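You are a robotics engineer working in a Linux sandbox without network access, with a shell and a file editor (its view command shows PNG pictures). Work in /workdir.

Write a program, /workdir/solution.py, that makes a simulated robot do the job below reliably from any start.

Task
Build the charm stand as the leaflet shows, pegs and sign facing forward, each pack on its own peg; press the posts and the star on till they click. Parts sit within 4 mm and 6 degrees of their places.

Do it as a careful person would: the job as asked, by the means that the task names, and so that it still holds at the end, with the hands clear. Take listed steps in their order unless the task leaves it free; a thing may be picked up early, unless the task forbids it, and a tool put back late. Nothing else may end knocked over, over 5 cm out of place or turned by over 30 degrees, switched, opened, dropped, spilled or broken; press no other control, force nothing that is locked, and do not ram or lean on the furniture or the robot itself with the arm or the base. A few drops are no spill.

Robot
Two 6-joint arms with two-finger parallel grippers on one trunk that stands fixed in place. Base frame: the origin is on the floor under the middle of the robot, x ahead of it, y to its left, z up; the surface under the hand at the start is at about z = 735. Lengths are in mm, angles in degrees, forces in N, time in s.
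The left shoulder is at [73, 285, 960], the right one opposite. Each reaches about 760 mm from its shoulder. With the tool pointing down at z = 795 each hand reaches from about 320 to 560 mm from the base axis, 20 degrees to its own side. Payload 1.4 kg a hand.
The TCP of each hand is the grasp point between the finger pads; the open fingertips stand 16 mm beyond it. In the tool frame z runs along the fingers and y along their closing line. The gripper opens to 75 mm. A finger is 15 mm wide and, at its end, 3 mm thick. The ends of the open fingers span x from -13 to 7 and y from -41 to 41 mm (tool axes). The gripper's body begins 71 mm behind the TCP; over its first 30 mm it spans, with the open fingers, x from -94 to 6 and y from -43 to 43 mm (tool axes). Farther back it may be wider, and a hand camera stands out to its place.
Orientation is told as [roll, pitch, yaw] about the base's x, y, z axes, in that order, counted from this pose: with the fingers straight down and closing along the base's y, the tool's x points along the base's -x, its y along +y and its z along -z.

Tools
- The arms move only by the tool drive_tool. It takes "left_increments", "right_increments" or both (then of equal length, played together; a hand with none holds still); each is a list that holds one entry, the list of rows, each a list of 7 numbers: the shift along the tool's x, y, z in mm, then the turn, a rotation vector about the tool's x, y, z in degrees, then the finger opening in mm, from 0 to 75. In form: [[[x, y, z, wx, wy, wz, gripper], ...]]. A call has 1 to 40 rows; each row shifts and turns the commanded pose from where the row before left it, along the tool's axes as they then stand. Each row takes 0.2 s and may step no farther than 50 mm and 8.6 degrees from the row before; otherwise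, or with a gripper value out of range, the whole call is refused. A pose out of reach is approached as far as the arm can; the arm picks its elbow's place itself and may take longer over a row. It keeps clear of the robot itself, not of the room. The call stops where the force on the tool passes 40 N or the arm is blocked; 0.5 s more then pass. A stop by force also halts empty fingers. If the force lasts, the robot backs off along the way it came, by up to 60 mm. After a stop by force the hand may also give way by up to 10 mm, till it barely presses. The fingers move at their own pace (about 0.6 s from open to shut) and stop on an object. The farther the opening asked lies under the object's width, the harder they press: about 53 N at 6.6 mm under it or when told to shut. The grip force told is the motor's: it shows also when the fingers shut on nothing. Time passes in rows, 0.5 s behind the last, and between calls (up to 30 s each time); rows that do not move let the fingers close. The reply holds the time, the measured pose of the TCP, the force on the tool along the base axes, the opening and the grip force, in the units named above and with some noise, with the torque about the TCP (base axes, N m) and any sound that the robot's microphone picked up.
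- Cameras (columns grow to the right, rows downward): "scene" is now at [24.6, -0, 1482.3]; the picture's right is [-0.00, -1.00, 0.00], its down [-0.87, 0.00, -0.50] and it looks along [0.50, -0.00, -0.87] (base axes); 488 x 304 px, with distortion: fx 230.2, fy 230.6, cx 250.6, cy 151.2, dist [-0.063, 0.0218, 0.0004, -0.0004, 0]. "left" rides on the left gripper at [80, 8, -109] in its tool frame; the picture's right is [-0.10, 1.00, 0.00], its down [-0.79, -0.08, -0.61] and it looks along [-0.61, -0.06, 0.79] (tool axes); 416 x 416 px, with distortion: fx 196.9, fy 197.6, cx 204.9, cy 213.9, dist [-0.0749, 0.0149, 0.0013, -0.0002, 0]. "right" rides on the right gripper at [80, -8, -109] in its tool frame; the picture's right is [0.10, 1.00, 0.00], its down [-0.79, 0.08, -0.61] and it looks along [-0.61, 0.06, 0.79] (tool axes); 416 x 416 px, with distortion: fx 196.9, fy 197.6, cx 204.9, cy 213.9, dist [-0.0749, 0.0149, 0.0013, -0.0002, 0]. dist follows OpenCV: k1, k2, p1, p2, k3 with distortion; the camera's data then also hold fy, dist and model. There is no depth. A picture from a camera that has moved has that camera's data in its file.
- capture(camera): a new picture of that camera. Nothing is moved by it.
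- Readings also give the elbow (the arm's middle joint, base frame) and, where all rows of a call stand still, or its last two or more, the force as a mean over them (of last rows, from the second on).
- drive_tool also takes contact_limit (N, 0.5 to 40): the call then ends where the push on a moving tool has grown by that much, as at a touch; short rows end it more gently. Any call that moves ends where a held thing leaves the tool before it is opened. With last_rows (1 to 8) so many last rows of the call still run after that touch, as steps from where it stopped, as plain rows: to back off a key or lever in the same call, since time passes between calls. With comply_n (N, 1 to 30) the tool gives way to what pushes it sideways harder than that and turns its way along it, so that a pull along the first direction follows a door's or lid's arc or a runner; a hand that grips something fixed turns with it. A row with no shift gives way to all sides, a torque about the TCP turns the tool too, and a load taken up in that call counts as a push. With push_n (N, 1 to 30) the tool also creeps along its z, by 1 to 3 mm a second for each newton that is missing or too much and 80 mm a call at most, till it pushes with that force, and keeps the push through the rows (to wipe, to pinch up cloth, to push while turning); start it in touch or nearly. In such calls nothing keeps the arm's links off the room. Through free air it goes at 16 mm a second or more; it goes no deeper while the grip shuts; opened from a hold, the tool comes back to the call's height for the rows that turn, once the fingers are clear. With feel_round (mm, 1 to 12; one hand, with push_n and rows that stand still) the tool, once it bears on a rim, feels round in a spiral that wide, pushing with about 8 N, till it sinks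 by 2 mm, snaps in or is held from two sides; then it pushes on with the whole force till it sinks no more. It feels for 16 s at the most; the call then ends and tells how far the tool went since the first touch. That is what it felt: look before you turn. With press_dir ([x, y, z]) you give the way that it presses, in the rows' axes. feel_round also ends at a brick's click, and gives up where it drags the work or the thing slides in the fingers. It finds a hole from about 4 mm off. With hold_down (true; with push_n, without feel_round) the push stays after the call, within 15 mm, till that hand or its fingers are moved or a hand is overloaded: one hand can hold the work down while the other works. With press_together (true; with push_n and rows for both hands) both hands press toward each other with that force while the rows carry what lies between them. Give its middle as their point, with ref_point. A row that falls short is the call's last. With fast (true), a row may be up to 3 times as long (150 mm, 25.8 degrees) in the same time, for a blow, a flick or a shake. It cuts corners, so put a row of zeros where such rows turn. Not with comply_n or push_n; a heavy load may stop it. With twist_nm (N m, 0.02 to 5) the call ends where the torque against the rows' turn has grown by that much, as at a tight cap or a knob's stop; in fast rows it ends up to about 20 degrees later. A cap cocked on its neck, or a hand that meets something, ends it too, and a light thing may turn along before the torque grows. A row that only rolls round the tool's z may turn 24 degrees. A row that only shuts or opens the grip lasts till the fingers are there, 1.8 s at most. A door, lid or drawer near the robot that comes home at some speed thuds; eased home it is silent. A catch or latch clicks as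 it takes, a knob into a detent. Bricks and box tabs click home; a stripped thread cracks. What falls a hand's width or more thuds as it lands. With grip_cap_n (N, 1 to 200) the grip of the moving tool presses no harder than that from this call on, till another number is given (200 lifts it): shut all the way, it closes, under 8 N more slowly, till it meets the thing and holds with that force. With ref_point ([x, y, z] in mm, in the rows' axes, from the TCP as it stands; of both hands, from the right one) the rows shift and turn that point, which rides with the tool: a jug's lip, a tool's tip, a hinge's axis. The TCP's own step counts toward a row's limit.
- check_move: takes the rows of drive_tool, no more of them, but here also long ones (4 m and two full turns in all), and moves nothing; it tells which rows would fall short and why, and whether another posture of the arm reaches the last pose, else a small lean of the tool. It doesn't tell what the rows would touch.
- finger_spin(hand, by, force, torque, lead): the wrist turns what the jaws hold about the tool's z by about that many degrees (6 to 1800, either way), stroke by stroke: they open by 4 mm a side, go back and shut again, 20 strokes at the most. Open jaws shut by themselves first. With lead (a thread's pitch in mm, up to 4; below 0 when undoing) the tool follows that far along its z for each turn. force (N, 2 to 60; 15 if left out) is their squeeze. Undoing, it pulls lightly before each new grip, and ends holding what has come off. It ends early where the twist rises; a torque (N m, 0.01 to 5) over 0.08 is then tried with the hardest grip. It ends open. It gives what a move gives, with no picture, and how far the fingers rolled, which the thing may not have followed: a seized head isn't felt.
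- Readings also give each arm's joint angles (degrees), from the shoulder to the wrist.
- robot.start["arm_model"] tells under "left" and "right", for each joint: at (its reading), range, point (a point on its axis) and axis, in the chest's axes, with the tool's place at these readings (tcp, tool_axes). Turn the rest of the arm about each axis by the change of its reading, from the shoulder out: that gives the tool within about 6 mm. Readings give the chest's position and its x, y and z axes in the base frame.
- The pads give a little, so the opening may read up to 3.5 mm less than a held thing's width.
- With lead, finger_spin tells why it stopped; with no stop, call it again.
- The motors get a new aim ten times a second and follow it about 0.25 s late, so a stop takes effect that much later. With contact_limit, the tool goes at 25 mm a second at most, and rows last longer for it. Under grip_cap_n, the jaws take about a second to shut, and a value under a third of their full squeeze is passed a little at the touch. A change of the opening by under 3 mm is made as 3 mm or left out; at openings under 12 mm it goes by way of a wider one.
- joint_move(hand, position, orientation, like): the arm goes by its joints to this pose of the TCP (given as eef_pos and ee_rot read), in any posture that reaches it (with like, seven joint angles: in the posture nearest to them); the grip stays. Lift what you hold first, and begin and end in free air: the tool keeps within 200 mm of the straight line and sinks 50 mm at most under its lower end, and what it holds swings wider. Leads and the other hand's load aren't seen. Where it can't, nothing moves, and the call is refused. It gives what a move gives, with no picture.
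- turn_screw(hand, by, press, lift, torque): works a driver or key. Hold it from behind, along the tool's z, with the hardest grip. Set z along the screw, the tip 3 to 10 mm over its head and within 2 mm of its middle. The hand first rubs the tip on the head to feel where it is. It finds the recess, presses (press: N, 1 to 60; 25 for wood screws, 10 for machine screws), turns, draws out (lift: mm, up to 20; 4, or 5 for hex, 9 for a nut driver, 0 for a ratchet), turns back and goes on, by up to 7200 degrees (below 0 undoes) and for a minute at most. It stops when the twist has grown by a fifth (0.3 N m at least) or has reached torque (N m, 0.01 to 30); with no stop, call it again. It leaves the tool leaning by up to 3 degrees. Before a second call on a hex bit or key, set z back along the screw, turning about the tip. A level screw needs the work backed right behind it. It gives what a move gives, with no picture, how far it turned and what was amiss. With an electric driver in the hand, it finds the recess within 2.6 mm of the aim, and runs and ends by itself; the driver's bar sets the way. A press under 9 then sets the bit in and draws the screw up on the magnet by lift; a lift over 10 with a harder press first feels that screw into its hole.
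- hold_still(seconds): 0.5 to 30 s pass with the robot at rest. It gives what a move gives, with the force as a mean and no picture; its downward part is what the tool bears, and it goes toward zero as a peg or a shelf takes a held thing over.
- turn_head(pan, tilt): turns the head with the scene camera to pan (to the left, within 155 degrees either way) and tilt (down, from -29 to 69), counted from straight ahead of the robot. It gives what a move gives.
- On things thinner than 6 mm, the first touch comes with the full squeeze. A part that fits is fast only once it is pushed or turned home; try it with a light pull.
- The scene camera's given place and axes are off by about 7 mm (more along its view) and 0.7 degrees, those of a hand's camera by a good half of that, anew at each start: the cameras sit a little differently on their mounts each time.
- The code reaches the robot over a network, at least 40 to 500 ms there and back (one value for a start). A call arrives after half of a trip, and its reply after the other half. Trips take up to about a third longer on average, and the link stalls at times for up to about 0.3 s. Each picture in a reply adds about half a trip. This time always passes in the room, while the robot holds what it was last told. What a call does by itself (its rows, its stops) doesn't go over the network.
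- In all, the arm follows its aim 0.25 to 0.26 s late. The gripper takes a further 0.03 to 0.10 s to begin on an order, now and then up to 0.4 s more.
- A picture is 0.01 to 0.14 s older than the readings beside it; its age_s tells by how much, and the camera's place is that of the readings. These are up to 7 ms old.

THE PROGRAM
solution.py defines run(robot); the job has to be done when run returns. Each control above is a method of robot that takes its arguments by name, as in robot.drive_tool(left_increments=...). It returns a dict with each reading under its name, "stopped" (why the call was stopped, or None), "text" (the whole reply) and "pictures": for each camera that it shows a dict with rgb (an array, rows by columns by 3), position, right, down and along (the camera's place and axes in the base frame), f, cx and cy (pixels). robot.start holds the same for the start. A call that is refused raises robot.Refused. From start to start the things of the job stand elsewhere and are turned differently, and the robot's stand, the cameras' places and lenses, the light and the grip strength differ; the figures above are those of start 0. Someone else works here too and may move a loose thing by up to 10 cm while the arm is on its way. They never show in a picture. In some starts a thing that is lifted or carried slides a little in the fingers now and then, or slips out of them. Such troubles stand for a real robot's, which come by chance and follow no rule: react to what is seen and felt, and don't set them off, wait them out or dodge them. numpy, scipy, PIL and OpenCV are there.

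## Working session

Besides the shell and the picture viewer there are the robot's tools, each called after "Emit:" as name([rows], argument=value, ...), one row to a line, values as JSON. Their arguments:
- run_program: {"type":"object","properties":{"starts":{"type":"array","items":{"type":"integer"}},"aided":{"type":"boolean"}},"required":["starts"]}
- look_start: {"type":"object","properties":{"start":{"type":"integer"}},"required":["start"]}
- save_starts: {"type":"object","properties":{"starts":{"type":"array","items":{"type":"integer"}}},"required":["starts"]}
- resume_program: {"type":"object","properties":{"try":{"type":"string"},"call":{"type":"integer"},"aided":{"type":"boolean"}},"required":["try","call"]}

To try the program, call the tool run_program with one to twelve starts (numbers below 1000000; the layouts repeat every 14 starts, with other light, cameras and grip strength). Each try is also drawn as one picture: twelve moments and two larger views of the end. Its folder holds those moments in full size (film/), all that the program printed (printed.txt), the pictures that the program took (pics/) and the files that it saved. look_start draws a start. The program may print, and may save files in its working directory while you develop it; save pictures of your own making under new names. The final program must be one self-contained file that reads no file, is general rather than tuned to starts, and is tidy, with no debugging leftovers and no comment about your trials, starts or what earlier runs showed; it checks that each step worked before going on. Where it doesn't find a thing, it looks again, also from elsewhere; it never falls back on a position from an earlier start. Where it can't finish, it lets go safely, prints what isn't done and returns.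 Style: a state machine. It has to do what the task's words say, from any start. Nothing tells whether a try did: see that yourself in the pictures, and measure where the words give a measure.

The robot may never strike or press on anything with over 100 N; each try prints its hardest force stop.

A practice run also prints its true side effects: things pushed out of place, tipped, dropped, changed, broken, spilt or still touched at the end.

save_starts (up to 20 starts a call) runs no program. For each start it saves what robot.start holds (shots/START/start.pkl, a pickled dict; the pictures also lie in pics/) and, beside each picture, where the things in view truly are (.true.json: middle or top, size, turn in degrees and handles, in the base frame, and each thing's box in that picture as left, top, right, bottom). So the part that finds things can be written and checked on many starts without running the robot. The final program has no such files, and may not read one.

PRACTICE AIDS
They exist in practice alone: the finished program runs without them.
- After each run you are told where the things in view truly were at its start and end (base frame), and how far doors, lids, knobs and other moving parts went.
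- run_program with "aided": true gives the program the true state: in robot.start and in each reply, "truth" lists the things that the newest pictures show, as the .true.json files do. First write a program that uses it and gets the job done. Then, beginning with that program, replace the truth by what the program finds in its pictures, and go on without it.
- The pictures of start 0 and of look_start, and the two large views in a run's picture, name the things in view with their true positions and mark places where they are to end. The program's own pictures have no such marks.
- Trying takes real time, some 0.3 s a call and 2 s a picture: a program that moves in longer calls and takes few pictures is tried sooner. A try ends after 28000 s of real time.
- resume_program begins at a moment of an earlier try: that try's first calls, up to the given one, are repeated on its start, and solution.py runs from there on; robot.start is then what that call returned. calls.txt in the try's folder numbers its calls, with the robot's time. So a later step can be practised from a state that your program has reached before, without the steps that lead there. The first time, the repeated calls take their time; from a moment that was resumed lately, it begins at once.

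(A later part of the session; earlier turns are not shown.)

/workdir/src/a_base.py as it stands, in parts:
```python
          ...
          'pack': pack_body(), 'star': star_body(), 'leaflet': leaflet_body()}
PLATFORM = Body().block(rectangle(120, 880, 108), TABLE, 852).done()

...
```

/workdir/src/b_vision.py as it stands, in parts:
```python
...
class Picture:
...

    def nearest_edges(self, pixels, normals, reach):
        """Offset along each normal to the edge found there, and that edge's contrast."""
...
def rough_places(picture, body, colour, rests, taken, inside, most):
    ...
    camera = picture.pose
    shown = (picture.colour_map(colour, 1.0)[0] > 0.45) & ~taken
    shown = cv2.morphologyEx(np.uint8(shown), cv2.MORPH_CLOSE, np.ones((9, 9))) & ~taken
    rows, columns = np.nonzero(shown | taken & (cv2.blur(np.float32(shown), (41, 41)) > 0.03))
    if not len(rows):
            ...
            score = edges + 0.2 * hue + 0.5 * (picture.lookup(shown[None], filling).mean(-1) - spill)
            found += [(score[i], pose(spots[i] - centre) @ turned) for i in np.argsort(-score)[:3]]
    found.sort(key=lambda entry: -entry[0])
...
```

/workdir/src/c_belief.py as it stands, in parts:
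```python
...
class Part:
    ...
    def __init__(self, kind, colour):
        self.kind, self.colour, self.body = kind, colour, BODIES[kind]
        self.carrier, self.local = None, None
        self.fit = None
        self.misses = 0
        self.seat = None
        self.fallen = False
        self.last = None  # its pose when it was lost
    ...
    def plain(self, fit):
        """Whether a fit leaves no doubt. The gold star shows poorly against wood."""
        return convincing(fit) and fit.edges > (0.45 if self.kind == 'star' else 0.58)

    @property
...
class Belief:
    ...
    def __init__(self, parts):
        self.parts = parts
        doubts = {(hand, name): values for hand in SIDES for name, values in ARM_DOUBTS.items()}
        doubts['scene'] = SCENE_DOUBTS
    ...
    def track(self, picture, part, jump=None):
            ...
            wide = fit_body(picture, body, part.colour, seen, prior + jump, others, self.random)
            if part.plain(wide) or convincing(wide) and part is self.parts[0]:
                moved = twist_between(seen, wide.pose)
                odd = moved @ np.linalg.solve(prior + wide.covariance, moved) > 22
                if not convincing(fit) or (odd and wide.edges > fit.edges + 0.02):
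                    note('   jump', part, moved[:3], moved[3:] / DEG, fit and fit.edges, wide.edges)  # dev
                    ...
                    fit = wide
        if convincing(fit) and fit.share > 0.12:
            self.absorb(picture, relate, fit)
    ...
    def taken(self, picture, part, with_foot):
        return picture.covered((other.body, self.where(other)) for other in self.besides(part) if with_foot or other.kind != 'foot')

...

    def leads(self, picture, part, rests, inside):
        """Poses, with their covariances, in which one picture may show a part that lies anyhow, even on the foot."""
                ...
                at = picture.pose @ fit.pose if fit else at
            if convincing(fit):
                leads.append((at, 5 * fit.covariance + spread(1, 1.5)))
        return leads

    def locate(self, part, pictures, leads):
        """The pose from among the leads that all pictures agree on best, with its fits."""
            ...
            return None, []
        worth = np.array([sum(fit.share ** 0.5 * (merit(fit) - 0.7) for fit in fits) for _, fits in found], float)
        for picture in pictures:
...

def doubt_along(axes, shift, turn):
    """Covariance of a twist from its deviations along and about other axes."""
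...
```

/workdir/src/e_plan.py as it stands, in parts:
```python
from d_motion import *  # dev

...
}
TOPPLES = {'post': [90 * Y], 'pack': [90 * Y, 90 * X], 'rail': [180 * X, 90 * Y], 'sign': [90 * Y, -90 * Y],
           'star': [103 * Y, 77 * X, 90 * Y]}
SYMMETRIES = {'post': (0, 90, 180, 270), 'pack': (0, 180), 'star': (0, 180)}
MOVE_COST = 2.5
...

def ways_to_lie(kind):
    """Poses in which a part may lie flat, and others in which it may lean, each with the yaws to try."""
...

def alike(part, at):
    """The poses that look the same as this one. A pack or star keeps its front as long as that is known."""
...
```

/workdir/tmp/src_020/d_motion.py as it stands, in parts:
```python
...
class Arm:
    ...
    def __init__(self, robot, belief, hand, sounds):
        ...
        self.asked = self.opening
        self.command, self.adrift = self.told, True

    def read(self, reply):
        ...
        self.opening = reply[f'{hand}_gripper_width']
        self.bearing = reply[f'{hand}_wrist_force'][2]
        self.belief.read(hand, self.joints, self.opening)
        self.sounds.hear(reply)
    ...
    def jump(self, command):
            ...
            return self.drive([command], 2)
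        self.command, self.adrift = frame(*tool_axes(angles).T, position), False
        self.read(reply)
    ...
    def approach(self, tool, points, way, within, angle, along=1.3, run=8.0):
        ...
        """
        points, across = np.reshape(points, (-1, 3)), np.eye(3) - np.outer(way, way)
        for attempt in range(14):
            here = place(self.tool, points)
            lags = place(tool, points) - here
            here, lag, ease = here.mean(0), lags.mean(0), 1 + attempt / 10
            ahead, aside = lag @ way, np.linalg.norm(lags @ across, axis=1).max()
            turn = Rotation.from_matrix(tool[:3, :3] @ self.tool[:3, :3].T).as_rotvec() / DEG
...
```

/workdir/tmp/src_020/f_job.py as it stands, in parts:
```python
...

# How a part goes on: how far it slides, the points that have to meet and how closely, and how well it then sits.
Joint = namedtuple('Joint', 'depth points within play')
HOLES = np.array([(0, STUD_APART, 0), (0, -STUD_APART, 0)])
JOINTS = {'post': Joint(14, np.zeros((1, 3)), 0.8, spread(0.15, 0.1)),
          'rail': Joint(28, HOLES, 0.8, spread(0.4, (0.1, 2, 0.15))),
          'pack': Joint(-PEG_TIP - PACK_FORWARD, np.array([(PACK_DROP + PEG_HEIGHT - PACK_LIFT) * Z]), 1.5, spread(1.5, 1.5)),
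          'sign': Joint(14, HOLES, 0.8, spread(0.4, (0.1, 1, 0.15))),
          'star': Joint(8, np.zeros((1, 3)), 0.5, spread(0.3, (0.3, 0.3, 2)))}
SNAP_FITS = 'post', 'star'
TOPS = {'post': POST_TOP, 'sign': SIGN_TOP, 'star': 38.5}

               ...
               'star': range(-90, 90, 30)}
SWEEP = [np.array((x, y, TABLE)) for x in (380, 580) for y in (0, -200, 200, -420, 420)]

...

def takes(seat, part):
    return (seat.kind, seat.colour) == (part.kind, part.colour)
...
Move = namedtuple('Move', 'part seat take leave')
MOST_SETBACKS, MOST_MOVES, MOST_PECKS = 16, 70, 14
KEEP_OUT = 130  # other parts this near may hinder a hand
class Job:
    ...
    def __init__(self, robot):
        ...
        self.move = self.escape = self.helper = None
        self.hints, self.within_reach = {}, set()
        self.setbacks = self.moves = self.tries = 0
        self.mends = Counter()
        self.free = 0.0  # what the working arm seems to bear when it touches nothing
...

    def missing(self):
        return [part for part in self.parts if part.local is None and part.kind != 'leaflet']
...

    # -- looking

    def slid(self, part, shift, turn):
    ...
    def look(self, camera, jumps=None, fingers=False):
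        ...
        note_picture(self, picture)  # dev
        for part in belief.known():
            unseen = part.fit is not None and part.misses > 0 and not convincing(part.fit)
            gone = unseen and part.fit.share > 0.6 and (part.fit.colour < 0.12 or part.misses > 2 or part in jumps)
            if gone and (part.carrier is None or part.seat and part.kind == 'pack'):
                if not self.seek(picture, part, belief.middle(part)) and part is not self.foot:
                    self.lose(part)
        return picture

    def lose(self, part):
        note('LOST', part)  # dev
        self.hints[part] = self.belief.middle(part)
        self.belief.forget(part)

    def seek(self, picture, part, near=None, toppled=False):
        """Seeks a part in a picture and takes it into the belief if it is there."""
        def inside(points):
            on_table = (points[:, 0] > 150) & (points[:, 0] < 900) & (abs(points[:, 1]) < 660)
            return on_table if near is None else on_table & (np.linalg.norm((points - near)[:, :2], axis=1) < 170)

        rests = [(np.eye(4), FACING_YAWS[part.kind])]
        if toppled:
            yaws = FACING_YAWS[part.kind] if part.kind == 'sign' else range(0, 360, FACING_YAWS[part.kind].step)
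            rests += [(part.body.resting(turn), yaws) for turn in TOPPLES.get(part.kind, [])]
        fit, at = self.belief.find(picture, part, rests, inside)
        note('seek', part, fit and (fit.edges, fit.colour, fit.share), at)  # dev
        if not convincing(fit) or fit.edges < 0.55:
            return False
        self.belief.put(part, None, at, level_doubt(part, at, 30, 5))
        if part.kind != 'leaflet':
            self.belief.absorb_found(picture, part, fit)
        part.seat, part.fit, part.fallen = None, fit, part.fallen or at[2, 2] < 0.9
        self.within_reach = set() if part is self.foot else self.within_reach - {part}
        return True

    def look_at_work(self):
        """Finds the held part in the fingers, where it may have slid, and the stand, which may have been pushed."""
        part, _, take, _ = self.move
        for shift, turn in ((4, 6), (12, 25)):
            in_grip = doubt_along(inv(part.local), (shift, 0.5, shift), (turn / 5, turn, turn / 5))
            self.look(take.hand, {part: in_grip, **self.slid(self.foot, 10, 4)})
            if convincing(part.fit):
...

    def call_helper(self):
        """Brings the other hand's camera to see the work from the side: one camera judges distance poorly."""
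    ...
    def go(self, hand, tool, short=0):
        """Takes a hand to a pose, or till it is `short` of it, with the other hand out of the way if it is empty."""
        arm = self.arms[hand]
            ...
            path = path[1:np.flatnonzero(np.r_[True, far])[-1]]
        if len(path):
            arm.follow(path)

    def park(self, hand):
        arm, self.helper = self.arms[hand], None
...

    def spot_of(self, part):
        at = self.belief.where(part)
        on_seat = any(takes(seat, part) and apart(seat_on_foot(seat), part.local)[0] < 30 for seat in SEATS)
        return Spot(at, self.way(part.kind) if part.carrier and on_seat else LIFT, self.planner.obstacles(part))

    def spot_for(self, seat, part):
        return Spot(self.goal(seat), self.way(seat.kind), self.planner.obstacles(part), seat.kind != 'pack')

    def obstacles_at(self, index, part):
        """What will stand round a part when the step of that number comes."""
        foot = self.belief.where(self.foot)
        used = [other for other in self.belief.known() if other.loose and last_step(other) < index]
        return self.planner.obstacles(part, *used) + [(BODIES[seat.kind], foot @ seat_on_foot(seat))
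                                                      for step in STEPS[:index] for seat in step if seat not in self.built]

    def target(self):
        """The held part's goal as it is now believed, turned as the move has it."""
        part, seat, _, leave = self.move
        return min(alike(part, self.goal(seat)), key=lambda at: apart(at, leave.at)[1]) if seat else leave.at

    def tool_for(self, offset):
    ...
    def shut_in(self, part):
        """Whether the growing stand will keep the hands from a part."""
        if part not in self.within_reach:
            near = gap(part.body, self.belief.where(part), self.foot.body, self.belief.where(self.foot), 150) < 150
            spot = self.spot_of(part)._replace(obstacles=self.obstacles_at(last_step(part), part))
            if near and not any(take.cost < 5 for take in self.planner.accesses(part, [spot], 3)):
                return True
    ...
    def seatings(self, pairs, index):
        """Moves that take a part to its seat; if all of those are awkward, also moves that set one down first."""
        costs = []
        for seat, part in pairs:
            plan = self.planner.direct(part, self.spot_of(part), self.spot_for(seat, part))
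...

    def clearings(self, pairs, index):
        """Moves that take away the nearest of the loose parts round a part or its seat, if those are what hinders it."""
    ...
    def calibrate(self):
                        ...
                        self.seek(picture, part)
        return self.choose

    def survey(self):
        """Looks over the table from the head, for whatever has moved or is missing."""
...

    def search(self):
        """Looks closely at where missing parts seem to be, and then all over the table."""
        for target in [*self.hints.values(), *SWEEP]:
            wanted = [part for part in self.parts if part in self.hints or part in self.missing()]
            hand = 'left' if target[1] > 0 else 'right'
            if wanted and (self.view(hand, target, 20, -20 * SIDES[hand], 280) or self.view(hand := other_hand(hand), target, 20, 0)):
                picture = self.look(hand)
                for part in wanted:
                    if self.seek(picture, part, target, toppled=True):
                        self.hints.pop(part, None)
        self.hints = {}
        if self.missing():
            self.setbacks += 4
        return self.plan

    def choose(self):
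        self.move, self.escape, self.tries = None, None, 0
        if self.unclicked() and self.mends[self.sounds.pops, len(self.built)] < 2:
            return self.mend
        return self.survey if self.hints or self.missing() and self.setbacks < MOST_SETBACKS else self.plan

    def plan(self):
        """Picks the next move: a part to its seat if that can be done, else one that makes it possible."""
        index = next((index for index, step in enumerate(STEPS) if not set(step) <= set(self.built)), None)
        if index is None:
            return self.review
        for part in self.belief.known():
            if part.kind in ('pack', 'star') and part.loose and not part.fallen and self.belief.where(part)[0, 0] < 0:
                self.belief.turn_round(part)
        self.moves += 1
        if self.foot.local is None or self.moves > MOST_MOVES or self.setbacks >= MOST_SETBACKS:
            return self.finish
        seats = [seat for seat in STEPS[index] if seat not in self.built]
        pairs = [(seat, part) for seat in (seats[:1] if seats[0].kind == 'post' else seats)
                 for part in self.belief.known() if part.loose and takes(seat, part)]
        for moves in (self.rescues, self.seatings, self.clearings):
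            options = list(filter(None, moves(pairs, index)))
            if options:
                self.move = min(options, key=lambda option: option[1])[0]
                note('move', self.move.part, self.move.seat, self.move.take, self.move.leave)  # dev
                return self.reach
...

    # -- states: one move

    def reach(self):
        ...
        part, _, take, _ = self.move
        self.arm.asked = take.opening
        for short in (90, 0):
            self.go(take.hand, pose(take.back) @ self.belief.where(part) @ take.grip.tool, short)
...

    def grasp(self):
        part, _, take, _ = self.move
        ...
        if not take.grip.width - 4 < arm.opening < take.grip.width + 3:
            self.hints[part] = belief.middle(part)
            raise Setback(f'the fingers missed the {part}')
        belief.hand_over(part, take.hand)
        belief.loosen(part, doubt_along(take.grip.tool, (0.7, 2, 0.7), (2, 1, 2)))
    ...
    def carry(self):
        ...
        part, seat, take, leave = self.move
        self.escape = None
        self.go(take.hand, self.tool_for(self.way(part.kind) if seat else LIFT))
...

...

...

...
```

```bash
cd /workdir && cat > tmp/t7.py <<'E'
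import sys,time;sys.path.insert(0,'dev')
from replay import *
import b_vision
L={e['call']:e for e in load('20:3') if e['kind']=='pic'}
for c in (210,353):
    B=restore(L[c]['after']);d=data(L[c]);pic=B.prepare(d,L[c]['camera'])
    part=next(p for p in B.parts if p.colour=='red')
    if part.local is not None: B.forget(part)
    T={t['name'].split()[0]:t for t in L[c]['truth']};off=B.where(B.parts[0])[:3,3]-np.array(T['stand']['centre'])+16*Z
    t=T['red'];tc=np.array(t['centre'])+off;taken=B.taken(pic,part,False)
    G=B.guesses(pic,part,[(pose(FOOT_TOP*Z)@r,y) for r,y in ways_to_lie('pack')[0]],lambda p:np.linalg.norm((p-tc)[:,:2],axis=1)<170,14,taken)
    for at in G[:9]:
        if at[2,2]<.9: continue
        s='%s %d: '%(place(at,part.body.centre)-tc,yaw_of(at))
        centre = place(at, part.body.centre)
        sight = unit(centre - pic.pose[:3, 3]);aside = unit(np.cross(sight, Z))
        cov = doubt_along(inv(at) @ frame(aside, np.cross(sight, aside), sight, centre), (3, 3, 16), 9)
        for _ in range(2):
            f=B.fit_at(pic,part,at,cov);at=pic.pose@f.pose;s+=' -> %s %s %d/%d/%d'%((place(at,part.body.centre)-tc).round(),at[2,:2],f.edges*100,f.colour*100,f.share*100)
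        print(s)
E
python3 tmp/t7.py
```

```text
[ 1.02  0.76 -0.96] 168:  -> [-0. -1. -3.] [ 0.07 -0.02] 83/38/39 -> [-1. -1. -4.] [ 0.07 -0.  ] 84/38/46
[-4.98  3.76 -0.96] 180:  -> [-17.  10.   7.] [-0.22 -0.  ] 56/46/97 -> [-17.   4.   7.] [-0.35  0.11] 64/61/90
[-4.98  0.76 -0.96] -12:  -> [-7.  2. -1.] [ 0.16 -0.02] 69/27/57 -> [-14.   6.   5.] [ 0.32 -0.08] 72/39/88
[ 1.02 -2.24 -0.96] -23:  -> [-18.  11.  16.] [ 0.32 -0.08] 60/38/82 -> [-27.  14.  21.] [ 0.5  -0.03] 54/60/93
[-4.98  0.76 -0.96] 156:  -> [-2. -1. -6.] [-0.03  0.02] 79/31/46 -> [-1. -2. -7.] [-0.04  0.03] 79/33/48
[-4.98 -2.24 -0.96] -167:  -> [-14.   4.   5.] [-0.18  0.02] 65/32/65 -> [-18.   5.   9.] [-0.37  0.11] 63/59/88
[-4.98  0.76 -0.96] 12:  -> [-17.   8.   6.] [ 0.21 -0.07] 63/42/84 -> [-13.   2.   2.] [ 0.37 -0.15] 63/60/87
[ 2.56 -0.39  0.16] 48:  -> [-1.  3.  3.] [-0.06 -0.3 ] 52/73/42 -> [ 2. -1. -0.] [-0.11 -0.38] 58/74/39
```

```bash
cd /workdir && cat > tmp/e6.py <<'E'
import sys;sys.path.insert(0,'dev')
from edit import *
sub('b_vision','''    shown = (picture.colour_map(colour, 1.0)[0] > 0.45) & ~taken
    shown = cv2.morphologyEx(np.uint8(shown), cv2.MORPH_CLOSE, np.ones((9, 9))) & ~taken
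''','''    shown = picture.patches(colour, taken)
''')
sub('b_vision','''    def nearest_edges(''','''    def patches(self, colour, taken):
        """A mask of where a colour shows outside the mask `taken`, with labels and other small gaps filled."""
        shown = (self.colour_map(colour, 1.0)[0] > 0.45) & ~taken
        return (cv2.morphologyEx(np.uint8(shown), cv2.MORPH_CLOSE, np.ones((9, 9))) > 0) & ~taken

    def nearest_edges(''')
between('c_belief','''        worth = np.array([sum''','''        for i in np.argsort''','''        worth = np.array([sum(fit.share ** 0.5 * (fit.edges - 0.45) for fit in fits) for _, fits in found], float)
        worth += [0.3 * lies_flat(part, at) for at, _ in found]
        for picture in pictures:
            taken = self.taken(picture, part, part.colour == 'wood')
            shown = picture.patches(part.colour, taken)
            masks = [picture.covered([(part.body, at)]) for at, _ in found]
            gains = [(shown & mask).sum() - (~shown & ~taken & mask).sum() / 2 for mask in masks]
            worth += np.array(gains) / (np.mean([mask.sum() for mask in masks]) + 50)
''')
sub('c_belief','''def doubt_along(''','''def lies_flat(part, at):
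    """Whether a part at this pose rests on one of its faces, on the table or as high as the foot."""
    lowest = place(at, part.body.rims)[:, 2].min() - TABLE
    return abs(at[2, :3]).max() > np.cos(15 * DEG) and min(abs(lowest), abs(lowest - FOOT_TOP)) < 5


def doubt_along(''')
sub('c_belief','''            if convincing(fit):
                leads.append''','''            if fit and fit.edges > 0.45:
                leads.append''')
sub('c_belief','''                if convincing(fit):
                    at, covariance = picture''','''                if fit and fit.edges > 0.45:
                    at, covariance = picture''')
E
python3 tmp/e6.py;  python3 tmp/t6.py "[('20:6','pink',[274,395],1),('20:3','red',[210,353],1),('20:4','red',[243,264],1)]"
```

```text
20:6 pink 274 27 11.5+1.0s (array([18.54,  3.99, -8.39]), 129, 51) 87/99/84
   lead [ 388.19 -231.97  762.6 ] [-0.78  0.    0.62] 2.06 [0.82 0.98 0.76] [0.87 1.   1.  ]
   lead [ 388.19 -231.99  762.63] [-0.78  0.    0.62] 2.05 [0.82 0.98 0.76] [0.87 1.   1.  ]
   lead [ 388.19 -231.96  762.57] [ 0.78 -0.    0.62] 2.04 [0.82 0.98 0.76] [0.87 1.   1.  ]
   lead [ 388.2  -231.99  762.63] [ 0.78 -0.    0.62] 2.04 [0.82 0.98 0.76] [0.87 1.   1.  ]
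   lead [ 388.2  -231.99  762.64] [ 0.78 -0.    0.62] 2.04 [0.82 0.98 0.76] [0.87 1.   1.  ]
   lead [ 388.19 -231.99  762.64] [ 0.78 -0.    0.62] 2.04 [0.82 0.98 0.76] [0.86 1.   1.  ]
20:6 pink 395 54 12.0+5.9s (array([ 6.19,  7.03, -0.4 ]), 51, 51) 82/98/76 86/100/100
20:3 red 210 28 14.2+1.0s (array([-9.21, 11.6 , -6.08]), 81, 0) 68/42/42
   lead [441.35  11.77 790.73] [ 0.33 -0.28  0.9 ] 0.88 [0.81 0.4  0.63] [0.81 0.85 0.6 ]
   lead [452.29  11.99 777.39] [ 0.76  0.22 -0.62] 0.87 [0.78 0.35 0.62] [0.83 0.71 0.53]
   lead [439.5   12.41 793.25] [ 0.33 -0.28  0.9 ] 0.87 [0.81 0.43 0.62] [0.78 0.85 0.6 ]
   lead [456.58  11.06 770.75] [ 0.78 -0.01 -0.62] 0.85 [0.76 0.35 0.62] [0.79 0.73 0.57]
   lead [435.97  16.74 796.67] [-0.29  0.07  0.96] 0.83 [0.76 0.4  0.66] [0.77 0.69 0.64]
   lead [441.71   2.01 789.41] [0.72 0.68 0.15] 0.82 [0.78 0.65 0.57] [0.78 0.53 0.52]
20:3 red 353 55 15.6+3.2s (array([-18.65,   1.77,   4.73]), 26, 0) 80/40/62 80/84/59
20:4 red 243 27 7.2+0.9s (array([23.42,  7.17,  5.78]), 92, 90) 65/80/71
   lead [528.27 -84.64 755.41] [0.03 1.   0.01] 1.26 [0.83 0.52 0.49] [0.78 0.9  0.8 ]
   lead [528.31 -84.58 755.39] [0.03 1.   0.01] 1.25 [0.83 0.52 0.49] [0.78 0.9  0.8 ]
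   lead [528.23 -84.64 755.44] [0.03 1.   0.01] 1.25 [0.82 0.52 0.49] [0.78 0.9  0.8 ]
   lead [528.18 -84.68 755.47] [0.03 1.   0.01] 1.24 [0.81 0.52 0.49] [0.78 0.9  0.8 ]
   lead [546.08 -76.3  753.4 ] [ 0.02 -0.99 -0.13] 1.2 [0.7  0.87 0.66] [0.82 0.16 0.73]
   lead [522.93 -90.26 759.14] [-0.03 -0.99  0.16] 1.16 [0.73 0.42 0.44] [0.73 0.95 0.88]
20:4 red 264 55 12.6+5.1s (array([ 6.27, -0.64,  0.41]), 89, 90) 83/51/48 78/89/80
```

```bash
cd /workdir && cat > tmp/t7.py <<'E'
import sys,time;sys.path.insert(0,'dev')
from replay import *
import c_belief
L={e['call']:e for e in load('20:3') if e['kind']=='pic'}
for c in (210,353):
    B=restore(L[c]['after']);d=data(L[c]);pic=B.prepare(d,L[c]['camera'])
    part=next(p for p in B.parts if p.colour=='red')
    if part.local is not None: B.forget(part)
    T={t['name'].split()[0]:t for t in L[c]['truth']};off=B.where(B.parts[0])[:3,3]-np.array(T['stand']['centre'])+16*Z
    t=T['red'];tc=np.array(t['centre'])+off
    at=pose(tc,(t['yaw']+90)*Z)@pose(turn=t['tilt']*Y)@pose(-part.body.centre)
    c_belief.DEBUG=True;c_belief.note=lambda *a:print(*[np.round(x,2) if not isinstance(x,str) else x for x in a])
    B.locate(part,[pic],[(at,spread(1,2))])
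    leads=B.leads(pic,part,ways_to_lie('pack')[0],lambda p:np.linalg.norm((p-tc)[:,:2],axis=1)<170)
    for a,cov in leads:
        if np.linalg.norm(place(a,part.body.centre)-tc)<9: print(place(a,part.body.centre)-tc,a[2,:3],[round(overlap(part.body,a,o.body,B.where(o))) for o in B.besides(part) if o.seat or o.kind=='foot']);B.locate(part,[pic],[(a,cov)])
E
python3 tmp/t7.py
```

```text
   lead [454.57  11.44 786.61] [-0.17  0.01  0.99] 0.64 [0.83 0.16 0.51]
[-2.76  0.6   0.38] [-0.08  0.01  1.  ] [0, 1, 0, 0, 0]
   lead [455.75   9.85 782.16] [-0.08  0.03  1.  ] 0.32 [0.85 0.38 0.4 ]
[-6.28  2.16 -1.92] [0.   0.01 1.  ] [1, 0, 0, 0, 0]
   lead [447.97  13.86 785.73] [-0.01  0.02  1.  ] 0.56 [0.72 0.29 0.68]
   lead [450.3   12.54 785.51] [-0.02  0.01  1.  ] 0.76 [0.84 0.53 0.42]
[-3.79 -1.09 -5.78] [ 0.19 -0.1   0.98] [8, 0, 0, 0, 0, 0]
   lead [444.82  11.86 782.34] [ 0.17 -0.1   0.98] 0.41 [0.72 0.68 0.34]
```

```bash
cd /workdir && cat > tmp/e7.py <<'E'
import sys,re;sys.path.insert(0,'dev')
from edit import *
s=open('src/e_plan.py').read()
w=s[s.index('def ways_to_lie'):s.index('def alike')];t=s[s.index('TOPPLES = '):s.index('SYMMETRIES = ')]
sub('e_plan',w,'');sub('e_plan',t,'')
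sub('a_base','PLATFORM = ',t+'PLATFORM = ')
sub('c_belief','def lies_flat',w+'def lies_flat')
between('c_belief','    def leads(','    def locate(','''    def leads(self, picture, part, inside, leaning):
        """Poses, with their covariances, in which one picture may show a part: flat on the table or the foot, or leaning."""
        def over_foot(points):
            return inside(points) & (self.foot.body.distance(place(inv(self.where(self.foot)), points) * (1, 1, 0)) < 20)

        flats, leans = ways_to_lie(part.kind)
        searches = [(leans, FOOT_TOP, inside)] if leaning else [(flats, 0, inside), (flats, FOOT_TOP, over_foot)]
        leads = []
        for rests, height, region in searches[:1 if self.foot.local is None else 2]:
            raised = [(pose(height * Z) @ rest, yaws) for rest, yaws in rests]
            for at in self.guesses(picture, part, raised, region, 14 if leaning else 11, self.taken(picture, part, False)):
                covariance = level_doubt(part, at, 3, 6, 1.5) + spread(0.1, 1.5)
                if leaning:
                    centre = place(at, part.body.centre)
                    sight = unit(centre - picture.pose[:3, 3])
                    aside = unit(np.cross(sight, Z))
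                    covariance = doubt_along(inv(at) @ frame(aside, np.cross(sight, aside), sight, centre), (3, 3, 16), 9)
                for _ in range(1 + leaning):
                    fit = self.fit_at(picture, part, at, covariance)
                    at = picture.pose @ fit.pose if fit else at
                if fit and fit.edges > 0.45:
                    leads.append((at, 4 * fit.covariance + spread(0.7, 1)))
        return leads

''')
sub('c_belief','''        self.parts = parts
''','''        self.parts, self.foot = parts, parts[0]
''')
sub('c_belief','part is self.parts[0]','part is self.foot')
sub('c_belief',"if with_foot or other.kind != 'foot')","if with_foot or other is not self.foot)")
sub('tmp/t6.py',"for r in ways_to_lie(part.kind) for l in B.leads(pic,part,r,lambda p:np.linalg.norm((p-tc)[:,:2],axis=1)<170)]","for r in (False,True) for l in B.leads(pic,part,lambda p:np.linalg.norm((p-tc)[:,:2],axis=1)<170,r)]")
E
python3 tmp/e7.py;  python3 tmp/t6.py "[('20:6','red',[207,272]),('20:3','red',[353,351],1),('20:3','red',[210]),('20:4','red',[243,264]),('20:8','red',[183,181]),('20:8','blue',[167,165]),('20:3','star',[46,44])]"
```

```text
20:6 red 207 32 8.7+1.5s (array([ 4.35,  6.4 , -0.6 ]), 92, 90) 84/99/100
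20:6 red 272 67 11.9+5.4s (array([3.61, 6.53, 0.03]), 91, 90) 84/99/100 93/95/100
20:3 red 353 35 15.1+1.1s (array([-17.22,  -9.6 , -12.29]), 91, 0) 65/70/36
   lead [448.22   2.88 761.28] [-1.    0.02 -0.03] 0.61 [0.64 0.66 0.44] [0.48 0.06 0.42]
   lead [459.36  -1.21 773.51] [-0.    1.    0.02] 0.6 [0.71 0.76 0.29] [0.45 0.   0.22]
   lead [456.32   0.19 772.56] [0.02 1.   0.01] 0.59 [0.69 0.74 0.4 ] [0.51 0.   0.38]
   lead [441.89  14.27 786.33] [ 0.   -0.02  1.  ] 0.57 [0.62 0.73 0.46] [0.48 0.11 0.39]
   lead [453.76  -1.28 772.99] [0.01 1.   0.04] 0.54 [0.7  0.23 0.26] [0.44 0.   0.41]
   lead [453.67  13.27 785.47] [-0.07  0.01  1.  ] 0.53 [0.51 0.75 0.43] [0.54 0.09 0.3 ]
20:3 red 351 35 0.1+1.9s (array([-11.78,  -7.12, -24.72]), 92, 0) 63/65/44 48/5/41
20:3 red 210 36 14.2+1.0s (array([-12.88,   3.23,   0.27]), 4, 9) 83/37/56
20:4 red 243 35 7.0+1.2s (array([ 5.89, -0.98,  0.97]), 89, 90) 81/51/48
20:4 red 264 71 12.8+6.6s (array([ 6.17, -0.7 ,  0.47]), 90, 90) 82/51/48 78/89/80
20:8 red 183 34 10.5+1.5s (array([ 4.83,  2.71, -2.29]), 113, 111) 96/99/99
20:8 red 181 54 2.1+3.8s (array([ 4.81,  2.54, -2.1 ]), 113, 111) 96/99/99 90/24/100
20:8 blue 167 25 8.1+1.1s (array([ 3.95,  2.2 , -1.27]), 89, 90) 93/52/100
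20:8 blue 165 50 3.1+4.6s (array([ 4.08,  2.36, -1.66]), 89, 90) 93/52/100 82/47/100
20:3 star 46 20 48.4+0.5s (array([-10.58,   2.12,   1.1 ]), 101, 102) 91/99/100
20:3 star 44 41 24.6+1.8s (array([-78.23, -65.56,  21.59]), 90, 102) 42/55/100 56/53/100
```

```bash
cd /workdir && cat > tmp/e8.py <<'E'
import sys,re;sys.path.insert(0,'dev')
from edit import *
sub('c_belief','''            for at in self.guesses(picture, part, raised, region, 14 if leaning else 11, self.taken(picture, part, False)):''','''            taken = self.taken(picture, part, part.woody and region is inside)
            for at in self.guesses(picture, part, raised, region, 14 if leaning else 11, taken):''')
sub('c_belief',"part.colour == 'wood')","part.woody)")
sub('c_belief','''        self.carrier, self.local = None, None
''','''        self.woody = colour in ('wood', 'gold')  # then its colour doesn't tell it from the foot
        self.carrier, self.local = None, None
''')
E
python3 tmp/e8.py;  python3 tmp/t6.py "[('20:3','star',[46,44],1)]"
```

```text
20:3 star 46 19 9.9+0.5s (array([-10.58,   2.12,   1.1 ]), 100, 102) 91/99/100
   lead [516.13 -35.17 745.66] [ 0.99  0.08 -0.15] 1.92 [0.92 0.97 1.  ] [0.72 0.96 1.  ]
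   lead [516.12 -35.17 745.67] [ 0.99  0.07 -0.15] 1.92 [0.92 0.97 1.  ] [0.72 0.96 1.  ]
   lead [517.63 -34.82 743.9 ] [-0.98 -0.05 -0.18] 1.9 [0.92 0.99 1.  ] [0.71 0.91 1.  ]
   lead [516.34 -35.23 745.28] [-0.99 -0.04 -0.1 ] 1.87 [0.91 0.97 1.  ] [0.69 0.96 1.  ]
   lead [522.72 -32.99 737.83] [ 0.94  0.33 -0.12] 1.69 [0.89 0.98 1.  ] [0.76 0.93 1.  ]
   lead [519.95 -32.09 748.38] [-0.    0.98  0.21] 1.64 [0.66 0.96 1.  ] [0.71 0.95 1.  ]
20:3 star 44 41 9.5+1.9s (array([-11.87,   1.83,   2.66]), 99, 102) 91/97/100 72/95/100
```

```bash
cd /workdir && cat runs/019_*/out.txt runs/020_start[346]/out.txt | grep -oE "pic [a-z]+ \*foot:[0-9/!]+" | sed -E 's/[:/]/ /g' | awk '{print $4,$5,$6,$2}' | sort -n | awk 'NR<=8{printf "%s; ",$0} END{print NR}'; cat runs/019_*/out.txt runs/020_start[346]/out.txt | grep -oE "pic [a-z]+ \*foot:[0-9/]+!" | sort | uniq -c | sort -rn | head -8 | tr '\n' ' '; W=250 dev/show.sh 20 8 395 440 "jump|pic|sits|STATE check|reply" | head -20
```

```text
76 50 23 left; 77 100 100 scene; 77 94 100 scene; 77 94 51 right; 77 95 100 scene; 78 100 100 scene; 78 94 100 scene; 78 94 100 scene; 299
      1 pic right *foot:92/12/11!       1 pic right *foot:90/27/12!       1 pic right *foot:90/0/18!       1 pic right *foot:89/0/21!       1 pic right *foot:87/0/17!       1 pic right *foot:85/0/17!       1 pic right *foot:79/1/5!       1 pic left *foot:95/0/16! 405 pic R *foot:86/94/59 *post:80/100/74
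410 pic R *foot:85/96/59 *post:80/100/75
423 STATE check
424 jump post [0.8 -3.4 2.5] [-1.9 -0.2 -0.2] 0.70 0.72
424 pic R *foot:83/93/74 *post:72/100/100
424 sits post 4.21 [0.8 -3.3 2.5] [-1.9 -0.2 -0.2]
425 pic R foot:94/86/76 *post:68/100/100
427 jump post [-1.9 2.2 0.5] [0.8 0.1 -0.9] 0.77 0.82
427 pic R foot:94/99/64 *post:82/100/100
434 jump purple pack [10.8 -20.7 0 ] [-0 -0.1 -32 ] 0.01 0.35
434 pic R *foot:26/53/55! rail:29/99/37! blue:9/0/80! post:28/96/58! *post:88/96/77 post:32/5/30!
439 reply {'heard': 'pop'}
```

```bash
cd /workdir && cat > tmp/e9.py <<'E'
import sys,re;sys.path.insert(0,'dev')
from edit import *
sub('c_belief','''        return convincing(fit) and fit.edges > (0.45 if self.kind == 'star' else 0.58)
''','''        least = 0.75 if not convincing(fit) else 0.45 if self.kind == 'star' else 0.58
        return fit is not None and fit.edges > least
''')
sub('c_belief','''                if not convincing(fit) or (odd''','''                if not (convincing(fit) or part.plain(fit)) or (odd''')
sub('c_belief','''            if part.plain(wide) or convincing(wide) and part is self.foot:''','''            if part.plain(wide):''')
sub('c_belief','''        if convincing(fit) and fit.share > 0.12:''','''        if (convincing(fit) or part.plain(fit)) and fit.share > 0.12:''')
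sub('c_belief','''        self.misses = 0
        self.seat = None
''','''        self.misses = self.doubts = 0
        self.seat = None
''')
sub('d_motion','''        self.bearing = reply[f'{hand}_wrist_force'][2]
''','''        self.force = np.array(reply[f'{hand}_wrist_force'], float)
        self.bearing = self.force[2]
''')
sub('d_motion','''np.eye(3) - np.outer(way, way)
        for attempt in range(14):
''','''np.eye(3) - np.outer(way, way)
        free = self.force
        for attempt in range(14):
            if np.linalg.norm(self.force - free) > 17:
                raise Setback(f'the {self.hand} hand meets something')
''')
sub('d_motion',', self.adrift = self.told, True',' = self.told',2)
sub('d_motion','self.command, self.adrift = frame(*tool_axes(angles).T, position), False','self.command = frame(*tool_axes(angles).T, position)')

sub('f_job','''JOINTS = {'post': Joint(14, np.zeros((1, 3)), 0.8, spread(0.15, 0.1)),
          'rail': Joint(28, HOLES, 0.8, spread(0.4, (0.1, 2, 0.15))),
          'pack': Joint(-PEG_TIP - PACK_FORWARD, np.array([(PACK_DROP + PEG_HEIGHT - PACK_LIFT) * Z]), 1.5, spread(1.5, 1.5)),
          'sign': Joint(14, HOLES, 0.8, spread(0.4, (0.1, 1, 0.15))),
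          'star': Joint(8, np.zeros((1, 3)), 0.5, spread(0.3, (0.3, 0.3, 2)))}
''','''BASE, EYE = np.zeros((1, 3)), np.array([(PACK_DROP + PEG_HEIGHT - PACK_LIFT) * Z])
JOINTS = {'post': Joint(14, BASE, 0.8, spread(0.15, 0.1), spread((0.4, 0.4, 3), (2, 2, 0.5))),
          'rail': Joint(28, HOLES, 0.8, spread(0.4, (0.1, 2, 0.15)), spread((0.3, 0.3, 6), (3, 3, 0.1))),
          'pack': Joint(-PEG_TIP - PACK_FORWARD, EYE, 1.5, spread(1.5, 1.5), spread((5, 1, 1), (3, 3, 5))),
          'sign': Joint(14, HOLES, 0.8, spread(0.4, (0.1, 1, 0.15)), spread((0.3, 0.3, 6), (3, 3, 0.1))),
          'star': Joint(8, BASE, 0.5, spread(0.3, (0.3, 0.3, 2)), spread((0.3, 0.3, 3), (3, 3, 6)))}
''')
sub('f_job','''# How a part goes on: how far it slides, the points that have to meet and how closely, and how well it then sits.
Joint = namedtuple('Joint', 'depth points within play')''','''# How a part goes on: how far it slides, the points that have to meet and how closely,
# how well it then sits, and how far off it may stay if it doesn't go home.
Joint = namedtuple('Joint', 'depth points within play slack')''')
sub('f_job','''SWEEP = [''','''VIEWS = [(True, 20, -20), (True, 30, -85), (False, 30, -50), (True, 55, 0), (True, 5, 40), (False, 45, 0)]  # near hand?, pitch, yaw
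SWEEP = [''')
sub('f_job','MOST_SETBACKS, MOST_MOVES, MOST_PECKS = 16, 70, 14','MOST_SETBACKS, MOST_MOVES, MOST_PECKS = 30, 80, 14')
sub('f_job','''        self.hints, self.within_reach = {}, set()
        self.setbacks = self.moves = self.tries = 0
''','''        self.within_reach = set()
        self.setbacks = self.moves = self.tries = 0
        self.snaps_before = 0  # the count of snaps when the held part was taken
''')
sub('f_job','''    # -- looking
''','''    def clicked(self):
        """Whether the part of this move has clicked home; it must not be pulled at then."""
        return self.move.seat and self.move.part.kind in SNAP_FITS and self.sounds.snaps > self.snaps_before

    # -- looking
''')
between('f_job','''        for part in belief.known():
            unseen =''','''    def call_helper''','''        for part in belief.known():
            if self.gone(part, picture, part in jumps):
                found = self.seek(picture, part, around(belief.middle(part)), 0.55 if part is self.foot else 0.72)
                if not found and part is not self.foot:
                    self.lose(part)
        return picture

    def gone(self, part, picture, watched):
        """Whether a part that can fall or be moved fails to show where it should."""
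        fit, far = part.fit, np.linalg.norm(self.belief.middle(part) - picture.pose[:3, 3]) > 450
        if fit is None or fit.share < (0.3 if part is self.foot else 0.6) or far and picture.camera != 'scene':
            return False
        shows = part.plain(fit) or convincing(fit) and (far or part.carrier is not None)
        part.misses = 0 if shows else part.misses + 1
        movable = part.carrier is None or part.seat and part.kind in ('pack', 'star')
        return movable and not shows and (watched or fit.colour < 0.12 or part.misses > 2)

    def lose(self, part):
        note('LOST', part)  # dev
        self.belief.forget(part)

    def seek(self, picture, part, inside=on_table, least=0.55):
        """Seeks a part that stands upright on the table, and takes it into the belief if it shows that well."""
        fit, at = self.belief.find(picture, part, FACING_YAWS[part.kind], inside)
        note('seek', part, fit and (fit.edges, fit.colour, fit.share), at)  # dev
        if part.fallen or not convincing(fit) or fit.edges < least:
            return False
        self.belief.put(part, None, at, level_doubt(part, at, 30, 5))
        if part.kind != 'leaflet':
            self.belief.absorb_found(picture, part, fit)
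        part.seat, part.fit = None, fit
        self.within_reach = set() if part is self.foot else self.within_reach - {part}
        return True

    def inspect(self, part, target, patience):
        """Looks for a part round a point from one side after another, till the pictures agree on how it lies."""
        belief, pictures, evidence = self.belief, [], 0
        leads = [(self.goal(seat), spread(2, 3)) for seat in self.open_seats(part)]
        for near, pitch, yaw in VIEWS:
            hand = 'left' if (target[1] > 0) == near else 'right'
            if not self.view(hand, target, pitch, yaw * SIDES[hand], 250):
                continue
            pictures.append(self.look(hand))
            for leaning in (False, True):
                leads += belief.leads(pictures[-1], part, around(target), leaning)
            at, fits = belief.locate(part, pictures, leads)
            evidence = sum(fit.share * min(fit.edges / 0.8, 1) ** 3 for fit in fits if convincing(fit) and part.plain(fit))
            note('inspect', part, at is not None and (place(at, part.body.centre), at[2, :3]), evidence, *[fit[2:] for fit in fits])  # dev
            if evidence > 1.4 or evidence < 0.15 and len(pictures) >= patience:
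                break
            if evidence > 0.15:
                target = place(at, part.body.centre)
        if evidence > 0.55:
            self.adopt(part, at)
        return evidence > 0.55

    def open_seats(self, part):
        """The seats of the step at hand, or of earlier ones, that wait for such a part."""
        steps = STEPS[:self.step() + 1] if self.foot.local is not None else []
        return [seat for step in steps for seat in step if takes(seat, part) and seat not in self.built]

    def adopt(self, part, at):
        """Takes a part that was found anew into the belief, on its seat if it is there."""
        if part.kind == 'sign' and at[:3, 1] @ (Y if part.last is None else part.last[:3, 1]) < 0:
            at = at @ pose(turn=180 * Z)
        self.belief.put(part, None, at, spread(1.5, 2))
        self.within_reach.discard(part)
        part.fallen = part.fallen or at[2, 2] < 0.95
        for seat, angle in itertools.product(self.open_seats(part), SYMMETRIES.get(part.kind, [0])):
            distance, turn = apart(at @ pose(turn=angle * Z), self.goal(seat))
            if distance < 15 and turn < 20:
                part.local = at @ pose(turn=angle * Z)
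                self.belief.hand_over(part, self.foot)
                part.seat = seat if self.sits(part, seat) else None

    def find_in_hand(self):
        """Finds the held part in the fingers, where it may have slid, and the stand, which may have been pushed."""
        part, _, take, _ = self.move
        for shift, turn, aslant in ((4, 6, 1.2), (12, 25, 4), (8, 12, 12)):
            in_grip = doubt_along(inv(part.local), (shift, aslant / 2.4, shift), (aslant, turn, aslant))
            self.look(take.hand, {part: in_grip, **self.slid(self.foot, 10, 4)})
            if part.plain(part.fit) and part.fit.edges > 0.65:
                break
        return part.plain(part.fit)

    def look_at_work(self):
        if not self.find_in_hand():
            raise Setback(f'the {self.move.part} does not show in the hand')
        stand = self.foot.fit
        if self.move.seat and stand is not None and stand.share > 0.12 and stand.edges < 0.5:
            raise Setback('the stand is not where it was')
        if self.helper:
            self.look(self.helper)

''')
sub('f_job','''def takes(seat''','''def on_table(points):
    return (points[:, 0] > 150) & (points[:, 0] < 900) & (abs(points[:, 1]) < 660)


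def around(middle):
    return lambda points: on_table(points) & (np.linalg.norm((points - middle)[:, :2], axis=1) < 170)


def takes(seat''')
sub('f_job','''    def missing(self):''','''    def step(self):
        """The number of the first step that isn't done."""
        return next((index for index, step in enumerate(STEPS) if not set(step) <= set(self.built)), len(STEPS))

    def missing(self):''')
sub('f_job','''        if len(path):
            arm.follow(path)
''','''        if len(path):
            arm.follow(path)
        return len(path) > 0
''')
sub('f_job','''with the other hand out of the way if it is empty."""''','''with the other hand out of the way; tells whether it moved."""''')
between('f_job','''    def spot_of(self''','''    def spot_for''','''    def spot_of(self, part):
        """Where a part is, and the way by which it comes free: off its seat, up, or out from under something."""
        at, obstacles = self.belief.where(part), self.planner.obstacles(part)
        if part.carrier and any(takes(seat, part) and apart(seat_on_foot(seat), part.local)[0] < 30 for seat in SEATS):
            return Spot(at, self.way(part.kind), obstacles)
        ahead = self.belief.where(self.foot)[:3, 0]
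        ways = [LIFT] + [up * Z + along * ahead for up in (8, 1.5) for along in (-70, 60)]

        def room(way):
            return min(gap(part.body, line(at, pose(way) @ at, 6)[1:], body, other, 0) for body, other in obstacles)

        return Spot(at, LIFT if room(LIFT) > -2 else max(ways, key=room), obstacles)

    def hinders(self, part):
        """Whether a loose part lies on the foot, or so near that it is in the way of the building."""
        stand, at = self.belief.where(self.foot), self.belief.where(part)
        return any(gap(part.body, at, body, stand @ local, 10) < 6
                   for body, local in [(self.foot.body, np.eye(4))] + [(BODIES[seat.kind], seat_on_foot(seat)) for seat in SEATS])

''')
sub('f_job','''        """Whether the growing stand will keep the hands from a part."""
''','''        """Whether the growing stand will keep the hands from a part, or be hindered by it."""
''')
sub('f_job','''            if near and not any(take.cost < 5 for take in self.planner.accesses(part, [spot], 3)):''','''            if near and (self.hinders(part) or not any(take.cost < 5 for take in self.planner.accesses(part, [spot], 3))):''')
between('f_job','''        costs = []
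        for seat, part in pairs:''','''    def clearings''','''        pairs = [(seat, part) for seat, part in pairs if not self.blocked(seat, part)]
        urgent = [(seat, part) for seat, part in pairs
                  if part.carrier or self.hinders(part) or last_step(part) > index and self.shut_in(part)]
        for some in (urgent, pairs):
            options = []
            for seat, part in some:
                plan = self.planner.direct(part, self.spot_of(part), self.spot_for(seat, part))
                if plan:
                    options.append((Move(part, seat, *plan), plan[0].cost + plan[1].cost))
            if min((cost for _, cost in options), default=np.inf) > MOVE_COST + 3:
                options += filter(None, (self.relay(part, index) for _, part in some))
            if options:
                return options
        return []

    def blocked(self, seat, part):
        """Whether another loose part lies where this one has to pass onto its seat."""
        way = line(self.goal(seat), pose(self.way(seat.kind)) @ self.goal(seat))
        return any(gap(part.body, way, other.body, self.belief.where(other), 5) < 1
                   for other in self.belief.known() if other.loose and other is not part)

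''')
between('f_job','''    def survey(self)''','''    # -- states: one move''','''    def search(self):
        """Looks for each missing part where the head seems to see it and where it was last, and then all over the table."""
        belief, sought = self.belief, set()
        for hand in SIDES:
            self.park(hand)
        picture = self.look('scene', self.slid(self.foot, 10, 4))
        while part := next((part for part in self.missing() if part not in sought), None):
            sought.add(part)
            glimpse = belief.locate(part, [picture], belief.leads(picture, part, on_table, False))[0]
            likely = [np.minimum(place(at, part.body.centre), (np.inf, np.inf, TABLE + 60)) for at in (glimpse, part.last)
                      if at is not None]
            if not any(self.inspect(part, target, 4) for target in likely) and not any(self.inspect(part, target, 1) for target in SWEEP):
                print(f'The {part} is not to be seen.')
                self.setbacks += 4
        return self.plan

    def choose(self):
        """Makes sure of what is built and of where the other parts are."""
        self.move, self.escape, self.tries = None, None, 0
        if self.setbacks >= MOST_SETBACKS:
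            return self.finish
        self.look('scene', self.slid(self.foot, 10, 4))
        if self.missing():
            return self.search
        return self.mend if self.unclicked() and self.mends[self.sounds.pops, len(self.built)] < 2 else self.plan

    def plan(self):
        """Picks the next move: a part to its seat if that can be done, else one that makes it possible."""
        index = self.step()
        self.moves += 1
        if self.foot.local is None or self.moves > MOST_MOVES:
            return self.finish
        if index == len(STEPS):
            return self.review
        for part in self.belief.known():
            if part.kind in ('pack', 'star') and part.loose and not part.fallen and self.belief.where(part)[0, 0] < 0:
                self.belief.turn_round(part)
        seats = [seat for seat in STEPS[index] if seat not in self.built]
        pairs = [(seat, part) for seat in (seats[:1] if seats[0].kind == 'post' else seats)
                 for part in self.belief.known() if part.loose and takes(seat, part)]
        for moves in (self.rescues, self.seatings, self.clearings):
            options = list(filter(None, moves(pairs, index)))
            if options:
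                self.move = min(options, key=lambda option: option[1])[0]
                note('move', self.move.part, self.move.seat, self.move.take, self.move.leave)  # dev
                return self.reach
        return self.choose if self.missing() else self.finish

''')
between('f_job','''        self.arm.asked = take.opening
        for short''','''    def grasp''','''        self.arm.asked, known = take.opening, len(self.belief.known())
        for short in (90, 0):
            self.go(take.hand, pose(take.back) @ self.belief.where(part) @ take.grip.tool, short)
            self.look(take.hand, {**self.slid(part, 4, 8), **self.slid(self.foot, 10, 4)})
            if len(self.belief.known()) < known:
                return self.choose
            distance, angle = apart(self.belief.where(part), take.at)
            if distance > 5 or angle > 6:
                return self.choose
        if not part.plain(part.fit) or part.fit.edges < 0.72 - 0.1 * (part.doubts + (part.kind == 'star')):
            part.doubts += 1
            self.lose(part)
            raise Setback(f'the {part} does not lie as it seemed')
        return self.grasp

''')
sub('f_job','''            self.hints[part] = belief.middle(part)
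            raise Setback(f'the fingers missed the {part}')
''','''            self.lose(part)
            raise Setback(f'the fingers missed the {part}')
        self.snaps_before = self.sounds.snaps
''')
between('f_job','''        self.escape = None
        self.go(take.hand, self.tool_for''','''        return self.set_down if''','''        for short in (100, 0):
            self.escape = None
            if not self.go(take.hand, self.tool_for(self.way(part.kind) if seat else LIFT), short) and short:
                continue
            self.escape = self.arm.tool
            self.belief.loosen(part, doubt_along(inv(part.local), (0.4, 0.2, 0.4), (0.3, 0.6, 0.3)))
            self.look_at_work()
            for planned, true in ((leave.grip.tool, inv(part.local)), (leave.at, self.target())):
                distance, angle = apart(planned, true)
                if distance > 6 or angle > 4:
                    return self.rethink
''')
sub('f_job','''        at, goal = belief.where(part), seat and self.goal(seat)
        arm.set_fingers(leave.opening)
''','''        at, goal = belief.where(part), seat and self.goal(seat)
        arm.set_fingers(leave.opening)
''')
between('f_job','''        """Looks whether the part sits where it was let go."""''','''    def sits''','''        """Looks whether the part sits where it was let go, and again from elsewhere if it doesn't seem to."""
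        part, seat, take, _ = self.move
        self.escape = None
        if seat is None:
            self.look(take.hand, self.slid(part, 5, 8))
            return self.choose
        if self.clicked():
            self.belief.tie(part, self.foot, seat_on_foot(seat), *SNAPPED[part.kind])
            self.look(take.hand, self.slid(self.foot, 10, 4))
            part.seat = seat
            return self.choose
        self.look(take.hand, {part: JOINTS[part.kind].slack, **self.slid(self.foot, 10, 4)})
        if not (part.plain(part.fit) and self.sits(part, seat, 2.8)):
            hand = other_hand(take.hand)
            if self.view(hand, self.belief.middle(part), 35, -45 * SIDES[hand], 240) or self.view(
                    hand := take.hand, self.belief.middle(part), 35, -45 * SIDES[hand], 240):
                self.look(hand, {part: spread(4, 5), **self.slid(self.foot, 10, 4)})
        if not part.plain(part.fit):
            self.lose(part)
        elif self.sits(part, seat):
            part.seat = seat
        return self.choose

''')
sub('f_job','''SNAP_FITS = 'post', 'star'
''','''SNAPPED = {'post': (0.15, 0.1), 'star': (0.8, 2)}  # how closely the parts that click then sit
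''')
sub('f_job','SNAP_FITS','SNAPPED',3)
sub('f_job','def sits(self, part, seat):','def sits(self, part, seat, within=3.7):')
sub('f_job','return miss < 3.7 and','return miss < within and')
between('f_job','''        if self.move is None:
            return self.survey''','''    def mend''','''        if self.move is None:
            return self.choose
        (part, seat, take, leave), arm = self.move, self.arm
        escape, self.escape = self.escape, None
        self.tries += 1
        if part.carrier == take.hand and self.clicked():
            return self.let_go
        if part.carrier == take.hand and arm.opening < max(take.grip.width - 4.5, 1):
            part.fallen = True
            self.lose(part)
        holding = part.carrier == take.hand
        if escape is not None:
            self.planner.failures.append((take.hand, (leave if holding else take).at @ take.grip.tool))
        if not holding:
            arm.set_fingers(take.opening)
        if escape is not None:
            arm.slide(escape)
        if not holding:
            return self.check if part.carrier is self.foot and not part.seat else self.choose
        if self.tries > 4:
            return self.abandon
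        if self.tries > 2 or self.setbacks >= MOST_SETBACKS:
            self.move = Move(part, None, take, leave)
        self.look('scene', self.slid(self.foot, 10, 4))
        self.find_in_hand()
        return self.rethink

''')
sub('f_job','''        return self.choose if self.setbacks < MOST_SETBACKS else self.finish

    def review''','''        return self.choose

    def review''')
sub('f_job','''{part: spread(3, 4) for part in self.built.values()}''','''{part: JOINTS[part.kind].slack for part in self.built.values() if part.kind != 'post'}''')
E
python3 tmp/e9.py && python3 dev/build.py && grep -n "hints\|survey" src/*.py; cat tmp/t4.py | sed -n 30,60p
```

```text
2499 lines
        p,seat,take,leave=J.move;h=take.hand
        try:
            if routes:
                B.read(other_hand(h),inverse(other_hand(h),PARKED[other_hand(h)])[0],75)
                J.planner.route(h,pose(take.back)@take.at@take.grip.tool,take.opening)
                t=pose(J.spot_of(p).way)@take.at@take.grip.tool;B.read(h,B.joints_for(h,t)[0],take.grip.width);B.put(p,h,inv(take.grip.tool),np.eye(6))
                J.planner.route(h,J.tool_for(J.way(p.kind) if seat else LIFT),take.grip.width)
                B.read(h,B.joints_for(h,pose(leave.back)@leave.at@take.grip.tool)[0],leave.opening)
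        except Setback as e:
            out.append('NOROUTE %s %s %s %s>%s'%(p,p.carrier,seat and describe(seat),desc(take),desc(leave)))
            if 'dbg' in sys.argv: pickle.dump((B.joints,),open('tmp/nr.pkl','wb'));raise
        if seat:
            B.put(p,J.foot,seat_on_foot(seat),np.eye(6));p.seat=seat
            if verbose or take.cost+leave.cost>6: out.append('%s %s>%s'%(str(p).split()[0],desc(take),desc(leave).split()[-1]))
        else:
            out.append('RELAY %s@%d %s>%s %d c%.1f'%(p,len(J.built),desc(take),leave.at[:2,3],yaw_of(leave.at),leave.cost));B.put(p,None,leave.at,np.eye(6));J.within_reach.add(p)
        if until and until(J): break
    return out
if __name__=='__main__':
  for s in eval(sys.argv[1]):
    J=mkjob(s);t0=time.time()
    if J.foot.local is None: print(s,'no foot');continue
    out=play(J,'v' in sys.argv)
    print(s,'%.0fs'%(time.time()-t0),'built',len(J.built),'missing',[str(p) for p in J.missing()],' | '.join(out),flush=True)
```

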